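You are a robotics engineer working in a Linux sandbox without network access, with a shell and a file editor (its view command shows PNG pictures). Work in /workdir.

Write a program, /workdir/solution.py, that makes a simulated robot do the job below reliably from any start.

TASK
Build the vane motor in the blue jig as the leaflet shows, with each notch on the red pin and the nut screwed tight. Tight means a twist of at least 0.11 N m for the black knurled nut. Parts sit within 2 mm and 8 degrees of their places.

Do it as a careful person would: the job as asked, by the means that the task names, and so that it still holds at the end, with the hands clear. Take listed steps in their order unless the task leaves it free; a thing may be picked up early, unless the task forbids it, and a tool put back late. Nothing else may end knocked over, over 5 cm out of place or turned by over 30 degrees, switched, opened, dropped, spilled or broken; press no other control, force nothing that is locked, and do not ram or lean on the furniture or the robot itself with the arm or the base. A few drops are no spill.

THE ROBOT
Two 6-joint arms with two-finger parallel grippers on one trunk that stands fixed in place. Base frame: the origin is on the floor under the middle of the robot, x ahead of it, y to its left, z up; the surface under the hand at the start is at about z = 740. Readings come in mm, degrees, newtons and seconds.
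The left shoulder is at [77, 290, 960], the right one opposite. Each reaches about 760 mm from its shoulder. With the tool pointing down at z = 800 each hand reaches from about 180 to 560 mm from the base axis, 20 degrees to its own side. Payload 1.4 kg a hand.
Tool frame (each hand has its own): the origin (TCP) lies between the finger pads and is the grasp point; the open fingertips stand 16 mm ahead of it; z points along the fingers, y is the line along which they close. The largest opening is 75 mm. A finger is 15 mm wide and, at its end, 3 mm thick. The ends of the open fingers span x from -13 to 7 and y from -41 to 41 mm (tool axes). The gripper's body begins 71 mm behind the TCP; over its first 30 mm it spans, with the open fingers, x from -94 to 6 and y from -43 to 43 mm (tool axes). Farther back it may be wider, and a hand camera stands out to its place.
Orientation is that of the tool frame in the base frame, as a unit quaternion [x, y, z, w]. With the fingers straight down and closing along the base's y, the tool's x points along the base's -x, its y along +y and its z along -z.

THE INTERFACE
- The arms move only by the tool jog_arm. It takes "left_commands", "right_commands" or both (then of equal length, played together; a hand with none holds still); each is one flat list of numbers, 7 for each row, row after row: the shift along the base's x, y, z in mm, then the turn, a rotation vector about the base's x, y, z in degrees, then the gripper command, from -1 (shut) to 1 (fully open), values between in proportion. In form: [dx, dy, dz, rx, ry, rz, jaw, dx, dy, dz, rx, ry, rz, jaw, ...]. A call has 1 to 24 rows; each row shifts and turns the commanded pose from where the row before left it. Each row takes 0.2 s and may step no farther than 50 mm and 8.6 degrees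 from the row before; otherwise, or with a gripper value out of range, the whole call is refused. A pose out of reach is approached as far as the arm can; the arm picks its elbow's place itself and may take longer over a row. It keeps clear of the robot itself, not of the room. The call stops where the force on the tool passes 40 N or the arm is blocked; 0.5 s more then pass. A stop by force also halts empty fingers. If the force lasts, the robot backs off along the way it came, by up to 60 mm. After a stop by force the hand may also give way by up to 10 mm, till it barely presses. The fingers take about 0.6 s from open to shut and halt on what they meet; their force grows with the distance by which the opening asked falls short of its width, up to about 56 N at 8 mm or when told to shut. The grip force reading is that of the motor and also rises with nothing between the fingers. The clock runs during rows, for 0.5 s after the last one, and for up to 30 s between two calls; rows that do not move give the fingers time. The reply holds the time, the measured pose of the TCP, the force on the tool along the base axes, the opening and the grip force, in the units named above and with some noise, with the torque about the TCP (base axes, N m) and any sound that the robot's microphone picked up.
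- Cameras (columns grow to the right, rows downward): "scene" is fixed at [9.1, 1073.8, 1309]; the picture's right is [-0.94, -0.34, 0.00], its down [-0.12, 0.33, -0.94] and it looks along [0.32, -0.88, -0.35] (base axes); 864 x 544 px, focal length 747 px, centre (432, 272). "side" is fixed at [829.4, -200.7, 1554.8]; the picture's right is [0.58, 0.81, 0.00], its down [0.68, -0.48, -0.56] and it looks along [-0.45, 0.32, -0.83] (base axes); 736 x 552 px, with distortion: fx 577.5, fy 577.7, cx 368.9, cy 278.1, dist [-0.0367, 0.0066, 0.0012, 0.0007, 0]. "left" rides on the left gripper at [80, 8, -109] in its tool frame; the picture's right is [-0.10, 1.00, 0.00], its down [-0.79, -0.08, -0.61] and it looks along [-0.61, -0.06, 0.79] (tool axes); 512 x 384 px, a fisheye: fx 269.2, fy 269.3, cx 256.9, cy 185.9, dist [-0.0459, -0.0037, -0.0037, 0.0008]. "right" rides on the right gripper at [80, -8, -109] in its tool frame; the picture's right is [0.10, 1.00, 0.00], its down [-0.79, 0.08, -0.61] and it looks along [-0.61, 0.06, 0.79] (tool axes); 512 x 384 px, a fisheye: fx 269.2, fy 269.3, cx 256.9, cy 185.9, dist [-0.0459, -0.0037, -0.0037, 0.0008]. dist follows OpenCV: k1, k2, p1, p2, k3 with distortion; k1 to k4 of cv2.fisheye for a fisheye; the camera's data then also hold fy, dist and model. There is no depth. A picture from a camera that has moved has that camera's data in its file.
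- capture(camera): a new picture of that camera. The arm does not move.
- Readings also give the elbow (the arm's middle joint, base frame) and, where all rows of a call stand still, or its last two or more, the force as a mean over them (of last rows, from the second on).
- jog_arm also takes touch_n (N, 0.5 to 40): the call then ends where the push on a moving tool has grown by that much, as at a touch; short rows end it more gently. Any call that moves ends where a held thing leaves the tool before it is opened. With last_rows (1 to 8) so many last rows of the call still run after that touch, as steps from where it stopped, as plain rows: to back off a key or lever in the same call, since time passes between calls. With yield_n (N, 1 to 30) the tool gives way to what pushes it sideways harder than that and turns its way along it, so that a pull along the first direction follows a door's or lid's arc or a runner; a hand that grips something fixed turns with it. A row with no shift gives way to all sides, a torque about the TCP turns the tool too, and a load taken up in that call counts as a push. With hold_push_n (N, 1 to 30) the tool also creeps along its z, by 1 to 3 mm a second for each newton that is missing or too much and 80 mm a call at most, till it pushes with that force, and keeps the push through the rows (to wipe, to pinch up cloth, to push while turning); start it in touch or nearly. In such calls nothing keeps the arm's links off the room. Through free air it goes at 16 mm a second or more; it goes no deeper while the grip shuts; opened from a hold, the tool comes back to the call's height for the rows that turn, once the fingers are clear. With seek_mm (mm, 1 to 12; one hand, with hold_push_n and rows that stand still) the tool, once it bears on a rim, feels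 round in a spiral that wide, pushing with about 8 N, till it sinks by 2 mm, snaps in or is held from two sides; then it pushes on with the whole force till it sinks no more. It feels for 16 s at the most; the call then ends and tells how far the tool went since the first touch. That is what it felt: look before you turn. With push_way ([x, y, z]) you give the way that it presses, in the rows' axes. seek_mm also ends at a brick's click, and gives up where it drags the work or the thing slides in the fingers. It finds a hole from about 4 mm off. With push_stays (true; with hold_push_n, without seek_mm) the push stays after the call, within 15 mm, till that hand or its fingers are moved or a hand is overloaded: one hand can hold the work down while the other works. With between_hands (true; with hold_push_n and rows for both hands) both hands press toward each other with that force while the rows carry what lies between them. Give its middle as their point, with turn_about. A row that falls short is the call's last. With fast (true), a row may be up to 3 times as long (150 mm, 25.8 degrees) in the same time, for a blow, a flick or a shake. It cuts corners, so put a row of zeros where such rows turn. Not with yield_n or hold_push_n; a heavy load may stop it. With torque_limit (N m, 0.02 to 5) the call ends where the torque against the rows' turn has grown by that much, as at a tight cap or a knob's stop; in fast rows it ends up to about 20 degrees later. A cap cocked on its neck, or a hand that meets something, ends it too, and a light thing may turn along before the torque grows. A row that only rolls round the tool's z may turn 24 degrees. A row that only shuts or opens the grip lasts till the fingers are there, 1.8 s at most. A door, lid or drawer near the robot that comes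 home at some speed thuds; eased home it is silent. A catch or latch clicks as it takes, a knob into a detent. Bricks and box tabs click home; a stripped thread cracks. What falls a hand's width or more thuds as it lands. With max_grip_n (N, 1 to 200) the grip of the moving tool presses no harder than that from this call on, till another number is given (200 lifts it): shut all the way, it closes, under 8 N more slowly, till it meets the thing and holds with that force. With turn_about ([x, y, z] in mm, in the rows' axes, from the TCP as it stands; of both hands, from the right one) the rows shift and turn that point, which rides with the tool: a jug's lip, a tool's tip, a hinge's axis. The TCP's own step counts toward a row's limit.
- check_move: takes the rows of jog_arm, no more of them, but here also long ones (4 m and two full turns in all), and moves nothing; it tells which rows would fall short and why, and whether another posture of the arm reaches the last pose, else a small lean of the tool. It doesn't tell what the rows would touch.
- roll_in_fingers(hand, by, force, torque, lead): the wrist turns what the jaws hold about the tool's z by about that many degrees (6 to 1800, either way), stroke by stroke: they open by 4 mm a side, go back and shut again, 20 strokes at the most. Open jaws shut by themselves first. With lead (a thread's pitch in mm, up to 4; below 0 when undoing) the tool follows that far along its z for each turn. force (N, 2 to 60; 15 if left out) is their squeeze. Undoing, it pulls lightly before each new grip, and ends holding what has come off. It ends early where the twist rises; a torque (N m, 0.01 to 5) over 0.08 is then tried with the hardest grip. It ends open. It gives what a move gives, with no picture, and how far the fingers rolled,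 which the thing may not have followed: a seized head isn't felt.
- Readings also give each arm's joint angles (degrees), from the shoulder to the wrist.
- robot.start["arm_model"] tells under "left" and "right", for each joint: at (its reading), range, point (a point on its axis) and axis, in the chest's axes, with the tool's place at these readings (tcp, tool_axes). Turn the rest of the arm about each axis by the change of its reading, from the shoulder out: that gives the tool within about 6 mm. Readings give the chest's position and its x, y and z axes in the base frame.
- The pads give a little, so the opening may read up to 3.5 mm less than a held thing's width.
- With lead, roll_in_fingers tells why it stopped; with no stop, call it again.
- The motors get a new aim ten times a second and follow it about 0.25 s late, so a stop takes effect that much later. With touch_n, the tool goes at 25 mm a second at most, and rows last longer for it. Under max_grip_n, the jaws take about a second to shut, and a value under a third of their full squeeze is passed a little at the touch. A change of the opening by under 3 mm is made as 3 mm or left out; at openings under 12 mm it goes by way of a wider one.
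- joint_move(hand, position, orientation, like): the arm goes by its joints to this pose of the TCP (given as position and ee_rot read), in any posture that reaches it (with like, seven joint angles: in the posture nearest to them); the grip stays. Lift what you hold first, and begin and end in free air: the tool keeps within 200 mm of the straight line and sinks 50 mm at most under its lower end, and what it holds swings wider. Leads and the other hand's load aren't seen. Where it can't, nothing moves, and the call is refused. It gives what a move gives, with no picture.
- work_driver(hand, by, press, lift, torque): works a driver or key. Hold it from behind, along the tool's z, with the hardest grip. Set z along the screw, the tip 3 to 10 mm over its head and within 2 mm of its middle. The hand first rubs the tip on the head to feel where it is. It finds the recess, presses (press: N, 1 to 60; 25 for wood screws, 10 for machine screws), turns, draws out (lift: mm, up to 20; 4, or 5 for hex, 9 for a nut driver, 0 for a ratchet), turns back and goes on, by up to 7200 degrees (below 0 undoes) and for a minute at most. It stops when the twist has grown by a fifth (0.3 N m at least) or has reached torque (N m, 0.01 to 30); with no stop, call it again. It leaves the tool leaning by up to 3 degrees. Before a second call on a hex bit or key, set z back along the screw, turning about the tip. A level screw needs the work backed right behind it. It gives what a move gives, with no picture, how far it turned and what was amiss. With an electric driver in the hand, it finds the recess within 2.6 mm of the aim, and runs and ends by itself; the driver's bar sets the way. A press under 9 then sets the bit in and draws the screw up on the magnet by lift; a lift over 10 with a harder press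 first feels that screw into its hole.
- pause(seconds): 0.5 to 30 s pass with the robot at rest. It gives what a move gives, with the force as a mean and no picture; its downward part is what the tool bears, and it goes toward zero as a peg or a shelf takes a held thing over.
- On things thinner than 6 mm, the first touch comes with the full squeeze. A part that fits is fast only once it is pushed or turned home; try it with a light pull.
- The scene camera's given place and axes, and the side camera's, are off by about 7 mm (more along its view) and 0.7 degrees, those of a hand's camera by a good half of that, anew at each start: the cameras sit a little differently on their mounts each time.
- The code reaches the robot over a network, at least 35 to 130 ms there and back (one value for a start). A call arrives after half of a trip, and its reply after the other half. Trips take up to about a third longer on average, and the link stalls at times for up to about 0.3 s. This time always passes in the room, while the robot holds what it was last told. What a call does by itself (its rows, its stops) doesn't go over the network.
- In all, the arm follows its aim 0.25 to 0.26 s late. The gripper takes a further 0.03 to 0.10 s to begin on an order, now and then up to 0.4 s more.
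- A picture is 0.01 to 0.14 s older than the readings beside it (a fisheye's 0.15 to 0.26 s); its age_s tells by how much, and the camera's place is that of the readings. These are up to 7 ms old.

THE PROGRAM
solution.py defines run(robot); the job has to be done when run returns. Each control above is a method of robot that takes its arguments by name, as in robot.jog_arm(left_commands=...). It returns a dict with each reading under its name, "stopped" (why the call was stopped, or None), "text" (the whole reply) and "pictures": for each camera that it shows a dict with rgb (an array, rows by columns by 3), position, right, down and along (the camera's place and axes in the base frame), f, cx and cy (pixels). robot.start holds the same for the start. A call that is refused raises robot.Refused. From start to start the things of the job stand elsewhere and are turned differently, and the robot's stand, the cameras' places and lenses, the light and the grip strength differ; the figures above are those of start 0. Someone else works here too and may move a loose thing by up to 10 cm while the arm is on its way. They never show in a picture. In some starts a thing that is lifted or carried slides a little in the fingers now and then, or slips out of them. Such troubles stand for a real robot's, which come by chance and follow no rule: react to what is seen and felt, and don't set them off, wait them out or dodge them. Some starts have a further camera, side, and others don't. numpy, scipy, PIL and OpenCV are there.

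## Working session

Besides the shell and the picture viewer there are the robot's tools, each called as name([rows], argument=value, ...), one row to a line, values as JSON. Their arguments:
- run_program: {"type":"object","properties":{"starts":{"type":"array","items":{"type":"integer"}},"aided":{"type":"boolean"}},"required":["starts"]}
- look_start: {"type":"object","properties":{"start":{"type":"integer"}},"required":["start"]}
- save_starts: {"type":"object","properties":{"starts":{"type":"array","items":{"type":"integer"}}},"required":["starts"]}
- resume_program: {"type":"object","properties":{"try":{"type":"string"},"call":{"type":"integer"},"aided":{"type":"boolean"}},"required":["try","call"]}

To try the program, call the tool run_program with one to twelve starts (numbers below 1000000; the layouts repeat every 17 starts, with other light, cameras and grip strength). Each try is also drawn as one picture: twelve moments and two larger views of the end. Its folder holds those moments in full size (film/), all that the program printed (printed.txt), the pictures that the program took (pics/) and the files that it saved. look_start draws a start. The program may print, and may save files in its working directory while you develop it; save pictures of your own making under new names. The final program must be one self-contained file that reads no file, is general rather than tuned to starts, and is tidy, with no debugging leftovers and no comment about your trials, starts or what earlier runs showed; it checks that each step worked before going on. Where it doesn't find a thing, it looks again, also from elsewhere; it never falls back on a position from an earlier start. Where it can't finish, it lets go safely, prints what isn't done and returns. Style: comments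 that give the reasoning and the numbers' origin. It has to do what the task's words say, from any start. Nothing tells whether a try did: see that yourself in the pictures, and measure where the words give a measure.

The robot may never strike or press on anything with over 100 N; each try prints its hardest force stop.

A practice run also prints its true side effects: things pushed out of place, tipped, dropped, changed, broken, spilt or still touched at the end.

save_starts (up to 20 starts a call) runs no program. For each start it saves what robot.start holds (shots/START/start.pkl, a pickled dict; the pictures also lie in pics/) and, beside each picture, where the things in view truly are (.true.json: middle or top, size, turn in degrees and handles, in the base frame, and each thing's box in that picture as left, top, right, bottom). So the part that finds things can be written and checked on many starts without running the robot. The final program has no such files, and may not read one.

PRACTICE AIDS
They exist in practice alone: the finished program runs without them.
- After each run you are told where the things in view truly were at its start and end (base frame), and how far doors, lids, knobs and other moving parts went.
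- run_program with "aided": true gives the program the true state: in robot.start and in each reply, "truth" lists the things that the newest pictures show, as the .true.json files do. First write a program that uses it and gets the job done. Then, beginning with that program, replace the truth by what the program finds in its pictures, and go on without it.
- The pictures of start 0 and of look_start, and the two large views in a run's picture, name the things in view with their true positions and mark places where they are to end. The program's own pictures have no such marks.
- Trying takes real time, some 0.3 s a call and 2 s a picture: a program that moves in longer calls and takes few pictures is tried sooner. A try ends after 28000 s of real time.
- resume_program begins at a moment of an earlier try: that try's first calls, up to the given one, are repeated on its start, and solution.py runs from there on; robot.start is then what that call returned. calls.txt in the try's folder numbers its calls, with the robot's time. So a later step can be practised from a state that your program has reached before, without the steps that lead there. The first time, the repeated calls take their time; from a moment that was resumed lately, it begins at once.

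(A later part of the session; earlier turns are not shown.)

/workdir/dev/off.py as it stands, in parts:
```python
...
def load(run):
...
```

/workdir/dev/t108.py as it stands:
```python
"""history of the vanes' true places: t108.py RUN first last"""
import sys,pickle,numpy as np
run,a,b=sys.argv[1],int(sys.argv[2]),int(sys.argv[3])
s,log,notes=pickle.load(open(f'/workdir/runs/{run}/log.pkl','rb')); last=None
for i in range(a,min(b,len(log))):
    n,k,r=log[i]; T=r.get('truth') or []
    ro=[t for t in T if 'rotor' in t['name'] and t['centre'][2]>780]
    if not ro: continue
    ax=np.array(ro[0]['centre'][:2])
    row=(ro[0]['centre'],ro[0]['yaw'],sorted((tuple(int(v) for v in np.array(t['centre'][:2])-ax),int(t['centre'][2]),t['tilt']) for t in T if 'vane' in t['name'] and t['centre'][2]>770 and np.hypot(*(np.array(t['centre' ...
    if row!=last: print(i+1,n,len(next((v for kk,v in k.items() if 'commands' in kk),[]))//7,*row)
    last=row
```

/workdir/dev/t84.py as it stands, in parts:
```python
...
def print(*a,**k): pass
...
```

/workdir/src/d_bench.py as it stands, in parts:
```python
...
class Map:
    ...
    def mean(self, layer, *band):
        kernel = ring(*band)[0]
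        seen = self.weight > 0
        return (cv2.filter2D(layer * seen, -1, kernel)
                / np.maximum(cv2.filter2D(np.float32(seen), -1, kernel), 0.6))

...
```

```bash
cd /workdir && sed -n 205,345p runs/061_start326/trace.txt | cut -c1-220; python3 dev/t108.py 061_start326 250 420 | cut -c1-220 | tail -40
```

```text
  placed 0 0.0 [0. 0. 0. 0. 0. 0.] [([464.0, 0.0, 785.0], 180.0, 0), ([450.0, 14.0, 785.0], -90.0, 0)]
   drift 0.3 41
   jig 377 0.88 [ 0.7 -0.5 -2.8 -0.4 -0.1  0.1] tilt 0.57
   rotor 138 0.91 [ 0.3 -0.8  0.1  0.   0.   0.2]
  placed 14 0.93 [0. 0. 0. 0. 0. 0.] [([464.0, 0.0, 785.0], 180.0, 0), ([450.0, 14.0, 785.0], -90.0, 0)]
== vane call 227 right (30, -5)  cost 4.1 at [ 421. -168.] to [448. -13. 774.] yaws [93, 90]
   check holder 463 0.97 [ 0.3 -1.9 -0.9 -0.3  0.3 -0.1] z 738.9 notch 0.91
   check holder 474 0.93 [-0.1  0.5  0.1 -0.1  0.1  0. ] z 739.0 notch 0.91
   at [ 1.5 -0.3  0.7] [-0.   0.1  0.1]
   at [-0.2  0.9  0.5] [-0.6  0.4  0. ]
   gripped 3.0 59.1
   check holder 415 0.97 [-0.4  1.8  0.5 -0.1  0.2  0.2] z 739.5 notch 0.88
   jig 502 0.78 [-0.6  0.9  0.5  0.4  0.2  0.2] tilt 0.48
   rotor 112 0.75 [-0.1 -0.1 -0.   0.  -0.  -0.1]
   jig 501 0.8 [-0.2  0.9  0.3  0.5 -0.2 -0.1] tilt 0.93
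   rotor 83 0.83 [ 0.1 -0.2 -0.1 -0.   0.  -0.3]
  over 23.3 [ 0.1 -1.9 29.2  0.1  0.6  0.7] [0. 0.]  
  peck [-0.2 -0.  18.9  1.4  0.8 -0.1] [-2.2, -1.9, 1.4]
   jig 503 0.77 [ 0.6 -0.3  0.1  0.2 -0.4 -0.1] tilt 1.21
   rotor 51 0.75 [ 0.4 -0.1 -0.1  0.   0.   2.9]
   jig 511 0.77 [ 1.4 -1.6 -0.2 -0.2  0.5 -0.1] tilt 0.94
   rotor 43 0.79 [-0.4 -0.  -0.   0.  -0.   2.7]
  true [ 1.1  1.6 14.8 -0.4 -0.  -2.7] 17
   jig 515 0.78 [-0.5  0.4 -0.2  0.1 -0.3 -0. ] tilt 1.09
   rotor 45 0.76 [ 0.2 -0.  -0.1 -0.   0.   2.1]
  true [ 1.2  1.6 14.6 -0.7  0.3 -3.4] 17
   jig 493 0.82 [-0.8  1.3  0.   0.   0.1  0.1] tilt 1.08
   rotor 46 0.75 [-0.1  0.1  0.  -0.   0.   1.3]
  true [ 0.7  1.5 14.9 -1.3  0.3 -3.4] 17
   jig 517 0.81 [-0.1 -0.   0.2  0.   0.2 -0.1] tilt 1.09
   rotor 45 0.74 [ 0.2 -0.  -0.  -0.   0.   1.7]
  true [ 1.   1.4 14.8 -2.   0.3 -3.6] 17
   jig 526 0.79 [ 0.3 -0.2 -0.2 -0.2  0.1  0. ] tilt 0.88
   rotor 43 0.75 [-0.1 -0.1 -0.   0.  -0.   0.8]
  true [ 0.9  1.4 14.9 -2.7  0.2 -3.1] 17
   jig 532 0.84 [-0.1 -0.1  0.  -0.   0.1  0.1] tilt 0.86
   rotor 149 0.73 [-0.1  0.2  0.  -0.  -0.  -3.7]
  placed 15 1.0 [0. 0. 0. 0. 0. 0.] [([464.0, 1.0, 785.0], -178.0, 0), ([451.0, -14.0, 785.0], -86.0, 0), ([449.0, 14.0, 785.0], -88.0, 0)]
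== vane call 257 right (24, -5)  cost 4.3 at [ 387. -170.] to [433.   0. 774.] yaws [93, 7]
   check holder 445 0.97 [ 0.6 -1.8 -0.2  0.5  0.1 -0.3] z 739.3 notch 0.91
   check holder 428 0.98 [-0.9 -0.1 -0.4 -0.3  0.4  0.1] z 738.9 notch 0.91
   at [0.7 2.2 1.4] [-0.1  0.3 -0.1]
   gripped 3.0 59.1
   check holder 388 0.93 [-0.4  2.4  0.5  0.1 -0.  -0.2] z 739.4 notch 0.89
   jig 578 0.86 [-1.7  1.5  1.1  0.   0.1  0.1] tilt 0.1
   rotor 107 0.89 [-0.2  0.3 -0.  -0.   0.  -3.1]
   jig 544 0.91 [-0.2  0.6  0.  -0.  -0.1  0. ] tilt 0.03
   rotor 116 0.9 [ 0.   0.1 -0.   0.   0.   0.1]
  over 23.3 [ 1.7  2.8 32.3  0.3 -0.6 -0.2] [0. 0.]  
  peck [-0.9 -0.  19.8 -0.8  0.4  0.1] [-0.9, -1.5, 1.3]
  lower [-1.5 -1.5 13.8 -0.3  0.3 -0.1] [4.0, 3.3, -0.9]
   jig 528 0.9 [ 1.2 -1.3  0.4  0.3  0.  -0. ] tilt 0.36
   rotor 37 0.83 [-0.1 -0.  -0.   0.  -0.   0.5]
   jig 527 0.91 [ 0.7 -0.3 -0.   0.  -0.1 -0. ] tilt 0.36
   rotor 34 0.87 [-0.1  0.1 -0.   0.  -0.  -0.6]
  true [-2.4  0.1 12.4 -0.4  0.3  0.6] 15
   jig 546 0.9 [-0.8  0.4 -0.6 -0.1  0.   0.1] tilt 0.31
   rotor 31 0.83 [-0.1  0.1 -0.   0.  -0.   0.4]
  true [ 0.5  0.7 12.9 -0.3 -0.3 -0.6] 15
   jig 548 0.87 [-0.9  1.2  0.3 -0.1  0.  -0. ] tilt 0.26
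   rotor 137 0.81 [ 0.1  0.1  0.  -0.   0.  -0.3]
  placed 15 1.0 [0. 0. 0. 0. 0. 0.] [([464.0, 1.0, 785.0], -178.0, 0), ([451.0, -14.0, 785.0], -86.0, 0), ([436.0, -1.0, 785.0], -174.0, 0), ([449.0, 14.0, 785.0], -88.0, 0)]
== upper plate call 280 left (0, 1.0)  cost 0.1 at [522. 128.] to [448.   3. 798.] yaws [73, 73]
   notch 0.5 0.43 before -0.7
   check upper plate 157 0.91 [-0.1 -0.2 -0.3  0.1 -0.1  1.2] z 738.5 notch 0.57
   notch 0.0 0.37 before 0.6
   check upper plate 236 0.93 [-0.5 -0.2  0.6  0.1  0.  -0.6] z 739.1 notch 0.7
   at [ 0.2  0.8 -0.9] [0.2 0.3 0.2]
   gripped 57.4 59.2
   held 217 0.84 [-0.6 -0.2 -0.5 -0.  -0.1 -0.2] total [-0.  -0.2 -1.5  0.2  0.   0.1]  0.84
   notch 0.5 0.4 before 0.0
   held 216 0.84 [-0.   0.   0.  -0.2 -0.1  0.4] total [-0.  -0.2 -1.5  0.  -0.   0. ]  0.84
   jig 481 0.87 [-1.3 -3.2  1.2  0.1 -0.3  0. ] tilt 0.3
   held 217 0.82 [-0.  -0.   0.  -0.  -0.   0.3] total [-0.  -0.2 -1.5  0.2  0.  -0. ]  0.82
   jig 436 0.91 [-0.4 -0.2 -0.  -0.2  0.2  0.1] tilt 0.14
  over 12.5 [ 1.8  1.  16.7 -0.2 -0.3 -0.1] [0. 0.]  
  peck [-0.1 -0.2 10.4 -0.3 -0.2  0.1] [-0.1, 0.7, 1.2]
  lower [ 0.5 -0.6 -0.7 -0.3 -0.1 -0.1] [0.4, -0.5, 1.2]
   held 217 0.82 [-0.  -0.   0.  -0.  -0.   0.1] total [-0.  -0.2 -1.5  0.2 -0.  -0.3]  0.82
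   jig 454 0.88 [ 0.4  0.3 -0.2  0.1 -0.1 -0. ] tilt 0.17
   jig 482 0.83 [-0.4  0.1 -0.1 -0.   0.1  0. ] tilt 0.09
  placed 218 0.94 [ 0.1  0.  -0.3 -0.4  0.2  0.6] [([450.0, 0.0, 769.0], -90.0, 180), ([450.0, 0.0, 803.0], -90.0, 0)]
== bearing call 299 left (-8, 0.33333333333333337)  cost 1.5 at [544.  45.] to [448.   3. 803.] yaws [90, -149]
   check bearing 211 0.71 [ 0.4 -1.6 -3.5 -0.1  0.1 -0. ] z 736.5 notch 0.91
== bearing call 303 left (24, 3.0)  cost 2.3 at [544.  43.] to [448.   3. 803.] yaws [-6, -119]
   check bearing 220 0.92 [-1.1 -0.4  1.6 -0.  -0.1 -0. ] z 738.1 notch 0.94
   check bearing 131 0.85 [-0.8 -0.9  0.4  0.1 -0.1  0. ] z 738.5 notch 0.78
   felt 121 0.71 [-1.6  0.1  1.   0.   0.  -0. ] level 739.5 [0.2, -1.0, 6.1]
   at [ 0.7 -0.5  2.9] [-0.3 -0.3 -0. ]
   at [ 1.3 -0.8 -0.2] [-0.2 -0.3 -0.1]
   gripped 26.6 59.0
   held 87 0.72 [-1.  -0.  -0.6 -0.9  0.   0.8] total [ 0.7 -0.  -1.1 -1.   0.4  0.8]  0.72
   held 83 0.93 [-0.2  0.  -0.1  0.5  0.4 -0.5] total [ 0.6 -0.  -1.1 -0.5  0.7  0.4]  0.9
   jig 369 0.87 [-0.3 -1.6  0.5 -0.1  0.2 -0.5] tilt 0.26
   held 83 0.9 [-0.1  0.  -0.   0.4  0.5 -0.4] total [ 0.6  0.  -1.1 -0.6  0.9  0.4]  0.87
   jig 294 0.89 [ 0.4  0.5  0.4  0.2 -0.2  0.3] tilt 0.17
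  over 7.5 [ 0.2 -0.6 13.7 -0.3  0.1 -0.2] [0. 0.]  
  peck [ 0.2 -1.1  2.5 -1.   0.2  0. ] [-4.4, 2.8, 0.1]
  lower [-0.6  0.1  2.8 -0.1  0.1  0. ] [5.7, -4.4, 2.1]
   held 86 0.7 [-0.1  0.1 -0.   0.3  0.2 -0.3] total [ 0.7  0.1 -1.1 -0.7  0.6  0.5]  0.69
   jig 327 0.9 [ 0.8  0.6  0.2 -0.1 -0.1  0.1] tilt 0.11
   jig 311 0.79 [-0.9 -0.2  0.4  0.2 -0.2  0. ] tilt 0.37
  placed 93 0.84 [-0.2  0.1 -1.1  0.4 -0.2  0. ] [([450.0, 0.0, 765.0], -145.0, 0), ([450.0, 0.0, 807.0], 94.0, 0)]
== nut call 326 left (0, 1.0)  cost 0.1 at [270. -36.] to [448.   3. 819.] yaws [-30, 61]
   check holder 124 0.96 [-0.2 -5.5  2.3 -0.5 -0.  -0.1] z 741.7 notch 0.0
   check nut 83 0.8 [ 0.8 -2.1  0.3 -0.  -0.   0. ] z 740.3 notch 0.8
   check nut 101 0.76 [-0.8  0.2  2.   0.  -0.   0. ] z 742.3 notch 0.82
   felt 101 0.55 [-0.4  0.2  0.6  0.   0.   0. ] level 742.9 [-0.4, 3.4, 6.4]
   at [-0.9  0.7 -1.2] [0.1 0.2 0.2]
   gripped 25.5 59.0
   held 68 0.67 [-0.6  0.1 -0.4  0.3  0.6 -0.1] total [-2.1  0.1 -1.2  0.2  0.3  0. ]  0.67
   held 68 0.74 [ 0.1 -0.1  0.1  0.1  1.2 -0. ] total [-2.  -0.  -1.1  0.2  1.4  0. ]  0.71
   jig 532 0.88 [ 0.1 -1.1  0.7 -0.2 -0.1  0.2] tilt 0.18
   held 68 0.73 [ 0.1 -0.1  0.1 -0.   1.2  0. ] total [-2.1 -0.  -1.1  0.2  1.4  0.1]  0.71
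   jig 434 0.86 [-1.4 -1.8  0.3  0.1  0.  -0.1] tilt 0.07
  over 5 [ 1.3 -0.   8.8 -0.1 -0.   0.2] [0. 0.]  
  peck [-0.3  0.8  2.3  0.5 -0.1  0.1] [0.7, -0.3, 2.3]
  lower [-0.3  0.  -0.4  0.   0.1  0. ] [5.7, -4.4, 1.0]
   held 68 0.73 [ 0.1 -0.1  0.1  0.1  1.3 -0. ] total [-2.   0.  -1.1  0.3  1.5  0. ]  0.69
   jig 419 0.89 [ 0.3 -0.1  0.8 -0.2  0.1 -0.1] tilt 0.28
   jig 502 0.9 [-0.   0.3  0.   0.2 -0.   0.1] tilt 0.1
  placed 102 0.64 [-0.2 -0.1 -0.6 -1.8  0.3  0. ] [([450.0, 0.0, 827.0], -176.0, 0)]
== spanner call 347 left (8, 1.6666666666666665) cost 0 sweep 200
   jig 466 0.86 [-0.9 -2.5  1.1  0.2 -0.4  0. ] tilt 0.41
   jig 470 0.85 [ 0.4 -0.1  0.4 -0.   0.1 -0.1] tilt 0.29
  nut 104 0.68 7.5 hand [ 0.6  1.2  7.1  0.1 -0.1  0.2] [(827.0, -176.0)]
   stroke 200 [  1.1  -0.4   5.3   0.1  -0.2 160.4] [1.1, 1.0, -2.4] 0.09 25.2 34.3 None
   jig 441 0.83 [-0.1  0.9  0.   0.3 -0.   0.2] tilt 0.52
  nut 102 0.64 7.1 hand [-0.8  3.1  7.   0.4  0.2 -0.4] [(826.0, -16.0)]
   stroke 200 [  1.8  -1.6   6.3  -0.    0.4 160. ] [6.1, -4.9, 1.1] 0.03 25.5 33.7 None
   jig 458 0.84 [ 0.2 -0.3  0.  -0.1 -0.1  0.1] tilt 0.53
  nut 104 0.72 6.4 hand [ 0.4  4.7  5.1  0.6 -0.3 -0.3] [(825.0, 145.0)]
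   stroke 200 [  1.7  -1.5   1.4  -0.5  -0.  160.2] [4.0, -0.9, 0.1] 0.07 25.5 33.3 None
   jig 458 0.87 [-0.5 -0.5  0.2  0.   0.1  0.1] tilt 0.49
  nut 103 0.64 6.0 hand [-0.7  4.3  6.   0.1 -0.1 -0.6] [(825.0, -52.0)]
   stroke 200 [  3.9  -3.2   7.7  -1.    0.8 160.7] [6.0, -2.9, 0.8] 0.05 25.2 35.0 None
   jig 436 0.83 [-0.1  0.2  0.   0.1 -0.  -0. ] tilt 0.56
  nut 104 0.69 5.1 hand [-2.8  0.5  5.7 -0.3  0.1 -0.1] [(824.0, 108.0)]
   stroke 200 [  3.7  -2.8   7.8  -0.8   0.6 160.5] [5.1, -3.5, 1.4] 0.08 25.5 34.6 None
   jig 427 0.83 [ 0.2  0.2 -0.   0.  -0.1 -0. ] tilt 0.65
  nut 102 0.71 4.6 hand [-2.   2.9  4.3  0.2  0.  -0.6] [(823.0, -90.0)]
251 jog_arm 7 [450.0, 0.0, 786.0] 4.0 [((-1, 14), 785, 0), ((1, -15), 801, 2), ((14, 1), 785, 0)]
254 jog_arm 4 [450.0, 0.0, 786.0] 4.0 [((-1, 14), 785, 0), ((1, -14), 785, 0), ((14, 1), 785, 0)]
265 jog_arm 22 [450.0, 0.0, 786.0] 4.0 [((-14, -3), 825, 1), ((-1, 14), 785, 0), ((1, -14), 785, 0), ((14, 1), 785, 0)]
267 jog_arm 5 [450.0, 0.0, 786.0] 4.0 [((-14, 1), 819, 2), ((-1, 14), 785, 0), ((1, -14), 785, 0), ((14, 1), 785, 0)]
269 jog_arm 7 [450.0, 0.0, 786.0] 4.0 [((-16, -1), 807, 1), ((-1, 14), 785, 0), ((1, -14), 785, 0), ((14, 1), 785, 0)]
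270 jog_arm 4 [450.0, 0.0, 786.0] 4.0 [((-18, -2), 800, 1), ((-1, 14), 785, 0), ((1, -14), 785, 0), ((14, 1), 785, 0)]
272 jog_arm 4 [450.0, 0.0, 786.0] 4.0 [((-18, -2), 799, 1), ((-1, 14), 785, 0), ((1, -14), 785, 0), ((14, 1), 785, 0)]
274 jog_arm 7 [450.0, 0.0, 786.0] 4.0 [((-15, -1), 800, 1), ((-1, 14), 785, 0), ((1, -14), 785, 0), ((14, 1), 785, 0)]
277 jog_arm 4 [450.0, 0.0, 786.0] 4.0 [((-14, -1), 785, 0), ((-1, 14), 785, 0), ((1, -14), 785, 0), ((14, 1), 785, 0)]
342 jog_arm 5 [450.0, 0.0, 786.0] 1.0 [((-15, -1), 786, 0), ((0, -18), 785, 0), ((0, 14), 785, 0), ((14, 0), 786, 1)]
344 jog_arm 4 [450.0, 0.0, 786.0] 0.0 [((-14, 0), 785, 0), ((0, -18), 785, 0), ((0, 14), 785, 0), ((14, 0), 785, 0)]
352 jog_arm 4 [450.0, 0.0, 786.0] 0.0 [((-15, 0), 785, 0), ((-1, -18), 785, 0), ((0, 14), 785, 0), ((14, 0), 785, 0)]
353 jog_arm 24 [450.0, 0.0, 786.0] -4.0 [((-15, 1), 785, 0), ((-1, -18), 785, 0), ((1, 14), 785, 0), ((15, -1), 785, 0)]
374 jog_arm 4 [449.0, 0.0, 786.0] -2.0 [((-14, 1), 785, 0), ((0, -18), 785, 0), ((1, 15), 786, 1), ((16, -1), 785, 0)]
375 jog_arm 24 [450.0, 0.0, 786.0] -4.0 [((-15, 1), 785, 0), ((-1, -18), 785, 0), ((1, 15), 785, 0), ((15, -1), 785, 0)]
376 jog_arm 7 [450.0, 0.0, 786.0] -4.0 [((-15, 1), 785, 0), ((-1, -18), 785, 0), ((1, 15), 785, 0), ((15, -1), 786, 0)]
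377 jog_arm 4 [450.0, 0.0, 786.0] -4.0 [((-15, 1), 785, 0), ((-1, -18), 785, 0), ((1, 15), 785, 0), ((15, -1), 785, 0)]
385 jog_arm 7 [450.0, 0.0, 786.0] -4.0 [((-15, 1), 785, 0), ((-1, -18), 786, 0), ((1, 15), 785, 0), ((15, -1), 785, 0)]
386 jog_arm 4 [450.0, 0.0, 786.0] -3.0 [((-15, 1), 785, 0), ((-1, -18), 785, 0), ((1, 15), 785, 0), ((15, -1), 785, 0)]
393 jog_arm 24 [450.0, 0.0, 786.0] -4.0 [((-15, 1), 785, 0), ((-1, -18), 785, 0), ((1, 15), 785, 0), ((15, -1), 785, 0)]
394 jog_arm 7 [450.0, 0.0, 786.0] -4.0 [((-15, 1), 785, 0), ((-1, -18), 786, 0), ((1, 15), 785, 0), ((15, -1), 785, 0)]
395 jog_arm 4 [450.0, 0.0, 786.0] -4.0 [((-15, 1), 785, 0), ((-1, -18), 785, 0), ((1, 15), 785, 0), ((15, -1), 785, 0)]
401 jog_arm 4 [450.0, 0.0, 786.0] -3.0 [((-15, 1), 785, 0), ((-1, -18), 785, 0), ((1, 15), 785, 0), ((15, -1), 785, 0)]
402 jog_arm 24 [450.0, 0.0, 786.0] -3.0 [((-15, 1), 786, 1), ((-1, -18), 785, 0), ((1, 15), 785, 0), ((14, -1), 786, 0)]
403 jog_arm 7 [450.0, 0.0, 786.0] -3.0 [((-15, 1), 786, 0), ((-1, -18), 786, 0), ((1, 15), 786, 0), ((14, -1), 786, 0)]
404 jog_arm 4 [450.0, 0.0, 786.0] -3.0 [((-15, 1), 785, 0), ((-1, -18), 785, 0), ((1, 15), 785, 0), ((15, -1), 785, 0)]
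411 jog_arm 24 [450.0, 0.0, 786.0] -4.0 [((-15, 1), 785, 0), ((-1, -18), 785, 0), ((1, 15), 785, 0), ((15, -1), 785, 0)]
412 jog_arm 7 [450.0, 0.0, 786.0] -4.0 [((-15, 1), 785, 0), ((-1, -18), 786, 0), ((1, 15), 785, 0), ((15, -1), 785, 0)]
413 jog_arm 4 [450.0, 0.0, 786.0] -3.0 [((-15, 1), 785, 0), ((-1, -18), 785, 0), ((1, 15), 785, 0), ((15, -1), 785, 0)]
418 jog_arm 24 [450.0, 0.0, 786.0] -4.0 [((-15, 1), 785, 0), ((-1, -18), 785, 0), ((1, 15), 785, 0), ((15, -1), 785, 0)]
```

```bash
cd /workdir && cat > dev/t110.py <<'EOF'
"""when do seated vanes move? lists every call at which a seated vane moves >= 1.4 mm, and the nut's catch"""
import re,glob,sys,numpy as np,pickle
for run in sorted(r for a in sys.argv[1:] for r in glob.glob('runs/'+a+'*')):
    try: T=open(run+'/trace.txt').read(); s,log,notes=pickle.load(open(run+'/log.pkl','rb'))
    except: continue
    marks=[(int(m[2]),m[1]) for m in re.finditer(r'== ([a-z ]+?) call (\d+)',T)]
    if not any('spanner' in m[1] for m in marks): continue
    last={}; lastyaw=None; out=[]; yaws={}
    for i,(n,k,r) in enumerate(log):
        tr=r.get('truth') or []
        ro=[t for t in tr if 'rotor' in t['name'] and t['centre'][2]>780 and t['centre'][2]<790]
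        if not ro: continue
        axis=np.array(ro[0]['centre'][:2]); yaw=(ro[0]['yaw']+45)%90-45
        phase=[m for c,m in marks if c<=i][-1]
        yaws[phase]=yaw
        for t in tr:
            if 'vane' in t['name'] and t['centre'][2] in (785,786) and t['tilt']<5:
                d=np.array(t['centre'][:2])-axis
                if np.hypot(*d)<22:
                    key=round(np.degrees(np.arctan2(d[1],d[0]))/90)%4; rr=np.hypot(*d)
                    if key in last and abs(rr-last[key])>1.4: out.append('%s@%d %d: %.0f->%.0f yaw %.0f->%.0f'%(phase,i+1,key*90,last[key],rr,lastyaw,yaw))
                    last[key]=rr
        lastyaw=yaw
    print(run[5:],'yaw',[int(yaws.get(p,99)) for p in ('rotor','vane','bearing','nut','spanner')],'; '.join(out))
    del log
EOF
python3 dev/t110.py 052 053 061; grep -n "class Seat" -A22 src/e_plan.py
```

```text
052_start287 yaw [0, 0, 0, 0, -4] 
052_start288 yaw [-1, -1, -1, 0, -4] 
052_start289 yaw [0, 0, 0, 0, -4] 
052_start290 yaw [0, 0, 0, 0, -4] 
052_start291 yaw [0, 0, 0, 0, -4] 
052_start292 yaw [0, 0, 0, 0, -4] 
052_start293 yaw [0, 0, 0, 0, -4] 
052_start294 yaw [0, 0, 0, 0, -4] 
052_start295 yaw [-1, 0, 0, 0, -4] 
052_start299 yaw [0, 0, 0, 0, -4] 
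052_start302 yaw [0, 0, 0, 0, -4] 
052_start303 yaw [0, -1, -2, -1, -4] 
053_start304 yaw [0, 0, 0, 0, -4] 
053_start305 yaw [0, -1, -1, -1, -4] 
053_start306 yaw [0, 2, 1, 1, -4] 
053_start307 yaw [0, 0, 0, 0, -4] 
053_start308 yaw [0, 0, 0, 0, -4] bearing@340 0: 14->16 yaw 0->0
053_start309 yaw [0, 0, 0, 0, -4] spanner@411 0: 14->16 yaw 0->-2; spanner@560 0: 15->17 yaw -3->0
053_start313 yaw [1, 2, 1, 1, -4] 
053_start314 yaw [-2, -1, 0, 0, -4] 
053_start317 yaw [0, -1, 0, 0, -4] 
053_start318 yaw [0, -1, 0, 0, -2] 
053_start320 yaw [0, 0, 0, 0, -4] 
061_start321 yaw [0, -1, 0, 0, -4] 
061_start322 yaw [0, -1, -1, 0, -4] 
061_start323 yaw [0, -2, -2, -1, -4] 
061_start324 yaw [0, 0, 0, 0, -4] 
061_start325 yaw [0, 0, 0, 0, -4] 
061_start326 yaw [0, 4, 4, 0, -4] nut@342 270: 14->18 yaw 4->1
061_start327 yaw [99, -2, -2, -1, -4] 
061_start328 yaw [0, 0, 0, 1, -4] 
061_start329 yaw [0, 1, 1, 1, -4] 
061_start330 yaw [0, -1, 0, 0, -4] 
061_start331 yaw [0, 0, 0, 0, -4] 
061_start332 yaw [0, 0, 0, 0, -4] 
44:class Seat:
45-    """Where a thing is to go, with some heights over that place.
46-
47-    clear: its foot passes over all that is near. gate: it meets the first close fit.
48-    loose: it may be let go. aim: the hand makes for this; 4 mm too deep press it down with 2 N.
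49-    play: how far it can be off at the gate, along its x and y.
50-    """
51-
52-    def __init__(self, frame, clear=0.0, gate=0.0, loose=1.5, aim=-4.0, play=(0.6, 0.6)):
53-        self.frame, self.clear, self.gate, self.loose, self.aim, self.play = frame, clear, gate, loose, aim, play
54-
55-    def at(self, frame):
56-        return Seat(frame, self.clear, self.gate, self.loose, self.aim, self.play)
57-
58-
59-class Way:
60-    """One move of a thing: one of its grips, and the seat, turned the way that the thing arrives."""
61-
62-    def __init__(self, thing, grips, grip, seat, cost=0.0, taking=0.0):
63-        self.thing, self.grips, self.grip, self.seat = thing, grips, grip, seat
64-        self.cost, self.taking = cost, taking  # of the whole move, and of taking the thing
65-        self.arm, self.lean, _ = grips.kinds[grip[0]]
66-        self.hold = grips.holds[grip]  # the tool in the thing's frame
```

```bash
cd /workdir && cat > dev/t111.py <<'EOF'
import re,glob,sys,numpy as np,collections
A=collections.defaultdict(list)
for run in sorted(r for a in sys.argv[1:] for r in glob.glob('runs/'+a+'*')):
    try: L=open(run+'/trace.txt').read().split('\n')
    except: continue
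    for i,l in enumerate(L):
        m=re.match(r'\s+rotor (\d+) ([\d.]+) \[(.*)\]',l)
        if m:
            nxt=L[i+1].split()[0] if L[i+1].split() else ''
            v=[float(x) for x in m[3].split()]
            A[nxt].append((int(m[1]),float(m[2]),*v))
for k,v in A.items():
    v=np.array(v); print(k,len(v),'count pct',np.percentile(v[:,0],[0,5,25,50,75,100]))
    for lo,hi in ((0,40),(40,60),(60,80),(80,110),(110,300)):
        w=v[(v[:,0]>=lo)&(v[:,0]<hi)&(v[:,1]>0.6)]
        if len(w): print('   ',lo,hi,len(w),'rms xy %.2f yaw %.2f max %.1f'%(np.sqrt((w[:,2:4]**2).sum(1).mean()),np.sqrt((w[:,7]**2).mean()),np.abs(w[:,7]).max()))
EOF
python3 dev/t111.py 052 053 061
```

```text
jig 193 count pct [ 37.   56.6 114.  169.  178.  198. ]
    0 40 1 rms xy 0.10 yaw 0.50 max 0.5
    40 60 11 rms xy 0.25 yaw 1.49 max 3.6
    60 80 4 rms xy 0.55 yaw 0.58 max 0.9
    80 110 20 rms xy 0.47 yaw 1.39 max 4.6
    110 300 157 rms xy 0.43 yaw 0.67 max 4.2
over 225 count pct [ 60.  68.  83. 170. 178. 202.]
    60 80 46 rms xy 0.21 yaw 0.56 max 1.6
    80 110 41 rms xy 0.20 yaw 0.38 max 1.1
    110 300 138 rms xy 0.18 yaw 0.25 max 0.7
true 262 count pct [ 31.  43.  54. 161. 173. 198.]
    0 40 9 rms xy 0.20 yaw 0.47 max 1.2
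    40 60 69 rms xy 0.23 yaw 1.12 max 3.0
    60 80 13 rms xy 0.17 yaw 0.72 max 1.8
    110 300 171 rms xy 0.17 yaw 0.41 max 1.3
placed 219 count pct [ 80.  111.9 136.5 157.  175.  208. ]
    80 110 10 rms xy 0.46 yaw 0.38 max 0.6
    110 300 208 rms xy 0.33 yaw 0.61 max 3.9
drift 12 count pct [112.  118.6 163.  176.5 179.5 197. ]
    110 300 12 rms xy 0.39 yaw 0.41 max 0.9
```

```bash
cd /workdir && python3 dev/t103.py 053; python3 dev/t103.py 061; grep -n "true\|placed\|== vane\|peck\|lower \[" runs/061_start329/trace.txt | cut -c1-200 | sed -n 8,60p
```

```text
053_start304 0: 18 18 18 | 90: 14 14 15 | 180: 15 15 15 | 270: 15 15 16
053_start305 0: 14 14 14 | 90: 15 15 15 | 180: 15 15 15 | 270: 15 15 15
053_start306 0: 14 14 15 | 90: 14 15 15 | 180: 14 14 15 | 270: 15 15 16
053_start307 0: 14 14 15 | 90: 14 15 15 | 180: 16 16 16 | 270: 17 17 17
053_start308 0: 14 16 16 | 90: 14 14 15 | 180: 15 15 15 | 270: 15 15 15
053_start309 0: 14 14 16 | 90: 14 14 15 | 180: 14 15 15 | 270: 15 15 15
053_start313 0: 14 14 14 | 90: 15 15 15 | 180: 15 15 15 | 270: 16 16 16
053_start314 0: 14 14 15 | 90: 15 15 15 | 180: 15 15 15 | 270: 15 15 15
053_start317 0: 14 14 15 | 90: 15 15 15 | 180: 14 15 15 | 270: 15 15 15
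053_start318 0: 18 18 18 | 90: 15 15 15 | 180: 15 15 14
053_start320 0: 14 14 15 | 90: 14 14 15 | 180: 16 16 16 | 270: 14 14 15
[(14, 19), (15, 18), (16, 3), (17, 1), (18, 2)]
[(14, 14), (15, 22), (16, 4), (17, 1), (18, 2)]
[(14, 3), (15, 30), (16, 7), (17, 1), (18, 2)]
061_start321 0: 14 14 14 | 90: 15 15 15 | 180: 16 16 16 | 270: 15 15 15
061_start322 0: 14 14 14 | 90: 15 15 15 | 180: 16 16 16 | 270: 15 15 15
061_start323 0: 16 16 16 | 90: 14 14 14 | 180: 15 15 15 | 270: 15 15 15
061_start324 0: 15 15 15 | 90: 14 15 15 | 180: 14 14 15 | 270: 15 15 15
061_start325 0: 14 14 15 | 90: 14 14 14 | 180: 15 15 15 | 270: 15 15 15
061_start326 0: 14 14 16 | 90: 14 14 15 | 180: 14 14 15 | 270: 14 18 19
061_start327 0: 15 15 15 | 90: 15 15 15 | 180: 15 15 15 | 270: 16 16 16
061_start328 0: 14 15 15 | 90: 15 15 15 | 180: 15 15 15 | 270: 14 15 15
061_start329 0: 14 14 15 | 90: 14 14 15 | 180: 15 15 15 | 270: 17 17 17
061_start330 0: 14 14 15 | 90: 14 15 15 | 180: 15 15 15 | 270: 15 14 15
061_start331 0: 14 15 15 | 90: 15 15 15 | 180: 15 15 15 | 270: 14 14 15
061_start332 0: 14 14 15 | 90: 15 15 15 | 180: 15 15 15 | 270: 15 15 15
[(14, 20), (15, 23), (16, 4), (17, 1)]
[(14, 15), (15, 27), (16, 4), (17, 1), (18, 1)]
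[(14, 4), (15, 37), (16, 5), (17, 1), (19, 1)]
84:  placed 174 0.92 [-0.8  0.1 -0.1 -0.3  0.5 -2.2] [([499.0, 50.0, 769.0], -90.0, 180)]
105:  peck [ 0.   1.8 19.6  1.1 -0.3  0.1] [1.7, -1.2, -1.4]
106:  lower [-0.2  0.2  5.9  0.2  0.  -0. ] [5.5, -1.8, -3.4]
107:  lower [-0.4  0.3 -1.   0.1 -0.  -0. ] [0.2, 0.6, 1.3]
111:  placed 187 0.81 [ 0.1  0.1  0.2 -0.  -0.  -0.2] [([500.0, 50.0, 786.0], -90.0, 0)]
123:  peck [ 0.2  0.5 28.3  0.8 -0.1  0.2] [-2.4, 0.7, -0.7]
124:  lower [-1.  -0.3 13.  -0.1 -0.  -0.1] [4.6, -1.3, -0.9]
125:  lower [ 0.5 -0.8  0.5 -0.2  0.1  0.2] [0.1, 0.1, -0.6]
129:  placed 237 0.93 [ 0.5  0.4 -0.5 -0.2  0.2  0.2] [([500.0, 50.0, 786.0], -89.0, 0)]
130:== vane call 138 left (8, 6)  cost 2.2 at [382. -61.] to [492.  46. 774.] yaws [-96, -89]
142:  peck [-0.6  1.1 19.3  0.3 -0.9  0.1] [-7.6, 4.4, -0.2]
146:  peck [-1.  -0.  21.   0.3 -0.5 -0. ] [-11.0, 6.7, -1.6]
150:  peck [-1.2 -0.  20.7  0.  -1.   0.1] [-6.4, 5.1, -0.6]
154:  peck [ 0.6  0.1 12.   0.4 -1.5  0.4] [5.2, -2.7, 0.8]
160:  true [-3.4  0.1  9.   0.1  0.2 -0.7] 11
163:  true [ 0.1  0.1 11.4 -0.1 -1.   0.6] 11
166:  placed 0 0.0 [0. 0. 0. 0. 0. 0.] [([500.0, 33.0, 785.0], -90.0, 0)]
171:  placed 15 1.0 [0. 0. 0. 0. 0. 0.] [([500.0, 33.0, 785.0], -90.0, 0)]
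172:== vane call 195 left (16, 6)  cost 2.8 at [418. -64.] to [506.  60. 774.] yaws [-96, 1]
185:  peck [ 1.3  1.3 21.1  0.1 -0.6 -0.1] [-2.4, 1.1, 0.1]
186:  lower [ 0.1  0.1 18.4 -0.  -0.3  0.1] [4.3, -2.8, -0.1]
191:  true [-0.9  0.4  9.4  0.1  0.1 -0.2] 8
194:  true [ 0.5  0.4  9.3  0.1 -0.1 -0.2] 8
197:  placed 0 0.0 [0. 0. 0. 0. 0. 0.] [([514.0, 51.0, 785.0], 1.0, 0), ([500.0, 33.0, 785.0], -89.0, 0)]
201:  placed 15 1.0 [0. 0. 0. 0. 0. 0.] [([514.0, 51.0, 785.0], 1.0, 0), ([500.0, 33.0, 785.0], -89.0, 0)]
202:== vane call 226 right (30, -5)  cost 4.4 at [451. -68.] to [477.  60. 774.] yaws [84, 2]
213:  peck [-1.5 -0.6 16.1  0.1  1.2 -0.1] [0.3, -0.2, -0.7]
218:  true [-0.   0.2 15.4 -0.1  0.   0.2] 17
221:  placed 15 1.0 [0. 0. 0. 0. 0. 0.] [([485.0, 50.0, 785.0], -179.0, 0), ([514.0, 50.0, 785.0], 1.0, 0), ([500.0, 33.0, 785.0], -89.0, 0)]
222:== vane call 247 left (-8, 3)  cost 4.6 at [348. -51.] to [491.  75. 774.] yaws [-95, 92]
241:  peck [ 0.2 -0.9 18.6 -0.9  0.2 -0.1] [-2.3, 0.5, 0.9]
246:  true [-1.2  0.1 13.7 -0.1  0.2  0.2] 17
249:  true [-0.2 -0.4 13.7 -0.2 -0.2 -0.3] 17
252:  placed 11 0.73 [0. 0. 0. 0. 0. 0.] [([485.0, 50.0, 785.0], -179.0, 0), ([514.0, 50.0, 785.0], 1.0, 0), ([500.0, 33.0, 785.0], -89.0, 0), ([500.0, 64.0, 785.0], 91.0, 0)]
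279:  peck [ 1.8 -0.2  7.2  1.   0.9  0.1] [0.6, -0.7, -1.2]
280:  lower [-0.4 -0.3 -1.   0.4  0.4  0.1] [2.9, -0.4, 1.7]
284:  placed 223 0.9 [ 0.5  0.5  0.1 -0.6  0.1  1. ] [([500.0, 50.0, 769.0], -90.0, 180), ([501.0, 50.0, 803.0], -89.0, 0)]
301:  peck [ 0.6 -0.4  6.1  1.4  0.4 -0.1] [-4.9, 4.5, 2.6]
302:  lower [ 0.8 -2.3  2.7 -0.3 -0.2  0.1] [5.2, -5.0, 3.1]
303:  lower [ 0.6 -2.1  1.9 -0.4 -0.1  0. ] [1.3, -1.3, 2.4]
307:  placed 66 0.76 [ 0.   0.1 -0.1  0.3  0.3  0. ] [([500.0, 50.0, 765.0], -118.0, 0), ([500.0, 50.0, 807.0], -67.0, 0)]
322:  peck [ 0.8 -1.   1.   0.7 -0.6 -0.1] [-1.5, 0.8, 0.6]
323:  lower [ 0.  -0.9  0.2 -0.4 -0.  -0.1] [7.8, -5.0, 0.8]
327:  placed 99 0.67 [0.5 0.3 0.7 0.  0.6 0. ] [([500.0, 50.0, 827.0], 154.0, 0)]
```

```bash
cd /workdir && grep -n "def true_up" -A28 src_bak19/g_job.py; cat dev/rel.py | head -40
```

```text
241:    def true_up(self):
242-        """Taps a vane along its slot to the inner end, which lies half a millimetre from its place.
243-
244-        Nothing guides it that way, and the shoulder's arc carries it up to 3 mm as it goes in.
245-        """
246-        inner = -0.5 * np.sign(self.place[:2, 0] @ self.place[:2, 3])
247-        for _ in range(4):
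248-            miss = self.miss()
249-            print('  true', report(miss), inner)  # DEBUG
250-            if abs(miss[0] - inner) < 0.6 and miss[2] < self.seat.loose + 1:
251-                return
252-            self.arm.peck(self.target(min(miss[2], self.seat.aim + 1), (inner, 0)), self.held[:3, 3], 0, False)
253-            self.see()
254-
255-    def set_down(self, seat):
256-        """Stands the thing on the bench, going down until it no longer follows."""
257-        self.place = inverse(self.jig) @ seat.frame
258-        self.arm.travel(self.target(12), 35)  # of all things the rotor hangs lowest
259-        self.arm.touch_down(self.target(0))
260-        print('  set down', report(gap(self.jig @ self.place, self.arm.tool() @ self.held)), self.arm.reply[self.arm.hand + '_ft_force'], np.degrees(self.arm.joints).round())  # DEBUG
261-        self.let_go(self.part.wide)
262-        self.thing.frame[2, 3] = TABLE  # however it sat in the fingers
263-
264-    def put_aside(self):
265-        """Stands the thing at the free place that this grip reaches best."""
266-        grips, obstacles = self.way.grips, self.bench.obstacles(self.thing)
267-        tables = [(grips.taking(Thing(self.shape, stop), obstacles)[self.way.grip[0]], stop)
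268-                  for stop in self.bench.stops(self.thing)]
269-        costs, stop = min(tables, key=lambda pair: pair[0].min())
"""rel.py RUN CALL VARIANT: writes a solution.py that repeats the release that follows this call, with a variation"""
import sys,pickle,numpy as np
run,call,var=sys.argv[1],int(sys.argv[2]),sys.argv[3]
s,log,notes=pickle.load(open(f'/workdir/runs/{run}/log.pkl','rb'))
n,k,r=log[call]; key=[x for x in k if 'commands' in x][0]; rows=np.reshape(k[key],(-1,7)).tolist()
open('/workdir/solution.py','w').write(f'''
import numpy as np
ROWS={rows!r}; KEY={key!r}; VAR={var!r}; H=KEY.split('_')[0]
def run(robot):
    def go(rows,**k):
        r=robot.jog_arm(**{{KEY:np.ravel(rows).tolist()}},**k)
        print(r[H+'_position'],r[H+'_grip_width'],r[H+'_finger_force'],r[H+'_ft_force'],[(t['centre'],t['yaw'],t['tilt']) for t in r.get('truth') or [] if 'vane' in t['name'] and t['centre'][2]>770],r['stopped'])
    still=lambda jaw,n=2:[[0,0,0,0,0,0,jaw]]*n
    if VAR=='same': go(ROWS)
    else:
        go(ROWS[:2])
        exec(VAR)
        go(ROWS[2:])
    go(still(ROWS[-1][6],1))
''')
```

```bash
cd /workdir && grep -n "def wrapped" -A5 src/a_geometry.py; cat dev/ed.py; cat dev/mk.sh; cat build.py
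```

```text
110:def wrapped(degrees, period=360):
111-    return (degrees + period / 2) % period - period / 2
112-
113-
114-def ramp(value, low, high):
115-    """0 at low and beyond, 1 at high and beyond."""
def sub(path, old, new):
    path='/workdir/src/'+[f for f in __import__('os').listdir('/workdir/src') if f.startswith(path)][0]
    s=open(path).read()
    assert s.count(old)==1, (path, old[:70], s.count(old))
    open(path,'w').write(s.replace(old,new))
def between(path, first, last, new):
    """replaces from `first` up to (not including) `last`"""
    path='/workdir/src/'+[f for f in __import__('os').listdir('/workdir/src') if f.startswith(path)][0]
    s=open(path).read(); assert s.count(first)==1,(first,s.count(first)); a=s.index(first); b=s.index(last,a+1) if last else len(s)
    open(path,'w').write(s[:a]+new+s[b:])
#!/bin/bash
# mk.sh "args1" "args2" ...
export OMP_NUM_THREADS=1 OPENBLAS_NUM_THREADS=1
i=0; for a in "$@"; do i=$((i+1)); echo "timeout 560 python3 -u /workdir/dev/mock.py $a > /tmp/m$i.txt 2>&1"; done | xargs -P2 -I{} bash -c "{}"
i=0; for a in "$@"; do i=$((i+1)); echo "#### $a"; grep -A40 Traceback /tmp/m$i.txt | grep -v MOCK | tail -7; grep -E '^==|MOCK|Not done|^!!' /tmp/m$i.txt | cut -c1-${W:-60} | sed 's/ call 1//; s/ at \[.*//' ; done
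"""build.py [final | RUN CALL] [extra=file]: joins src/*.py into solution.py"""
import sys,glob,base64,zlib,re
args=[a for a in sys.argv[1:] if '=' not in a]; extra=[a.split('=')[1] for a in sys.argv[1:] if a.startswith('extra=')]
s=''.join(open(f).read() for f in sorted(glob.glob('src/*.py')))
if args==['final']:
    s=''.join(l for l in s.splitlines(True) if not l.rstrip().endswith('# DEBUG')).replace(' if not RESUME else resumed(robot)','')
    s=re.sub(r'\n{4,}','\n\n\n',s)
else:
    s=s.replace('print(','_say(').replace("_say(f'Not done","_tell(f'Not done")
    s+='\nRESUME=%r\n'%((int(args[1]),base64.b64encode(zlib.compress(open(f'runs/{args[0]}/ck_{args[1]}.pkl','rb').read()))) if args else None,)
    s+="_F=[]\ndef _say(*a,**k):\n    if not _F: _F.append(open('trace.txt','w'))\n    print(*a,file=_F[0],flush=True,**k)\ndef _tell(*a): _say(*a); print(*a)\n"
    s+=''.join(open(f).read().replace('print(','_say(') for f in extra)+open('dev/wrap.py').read()
open('solution.py','w').write(s); compile(s,'solution.py','exec')
```

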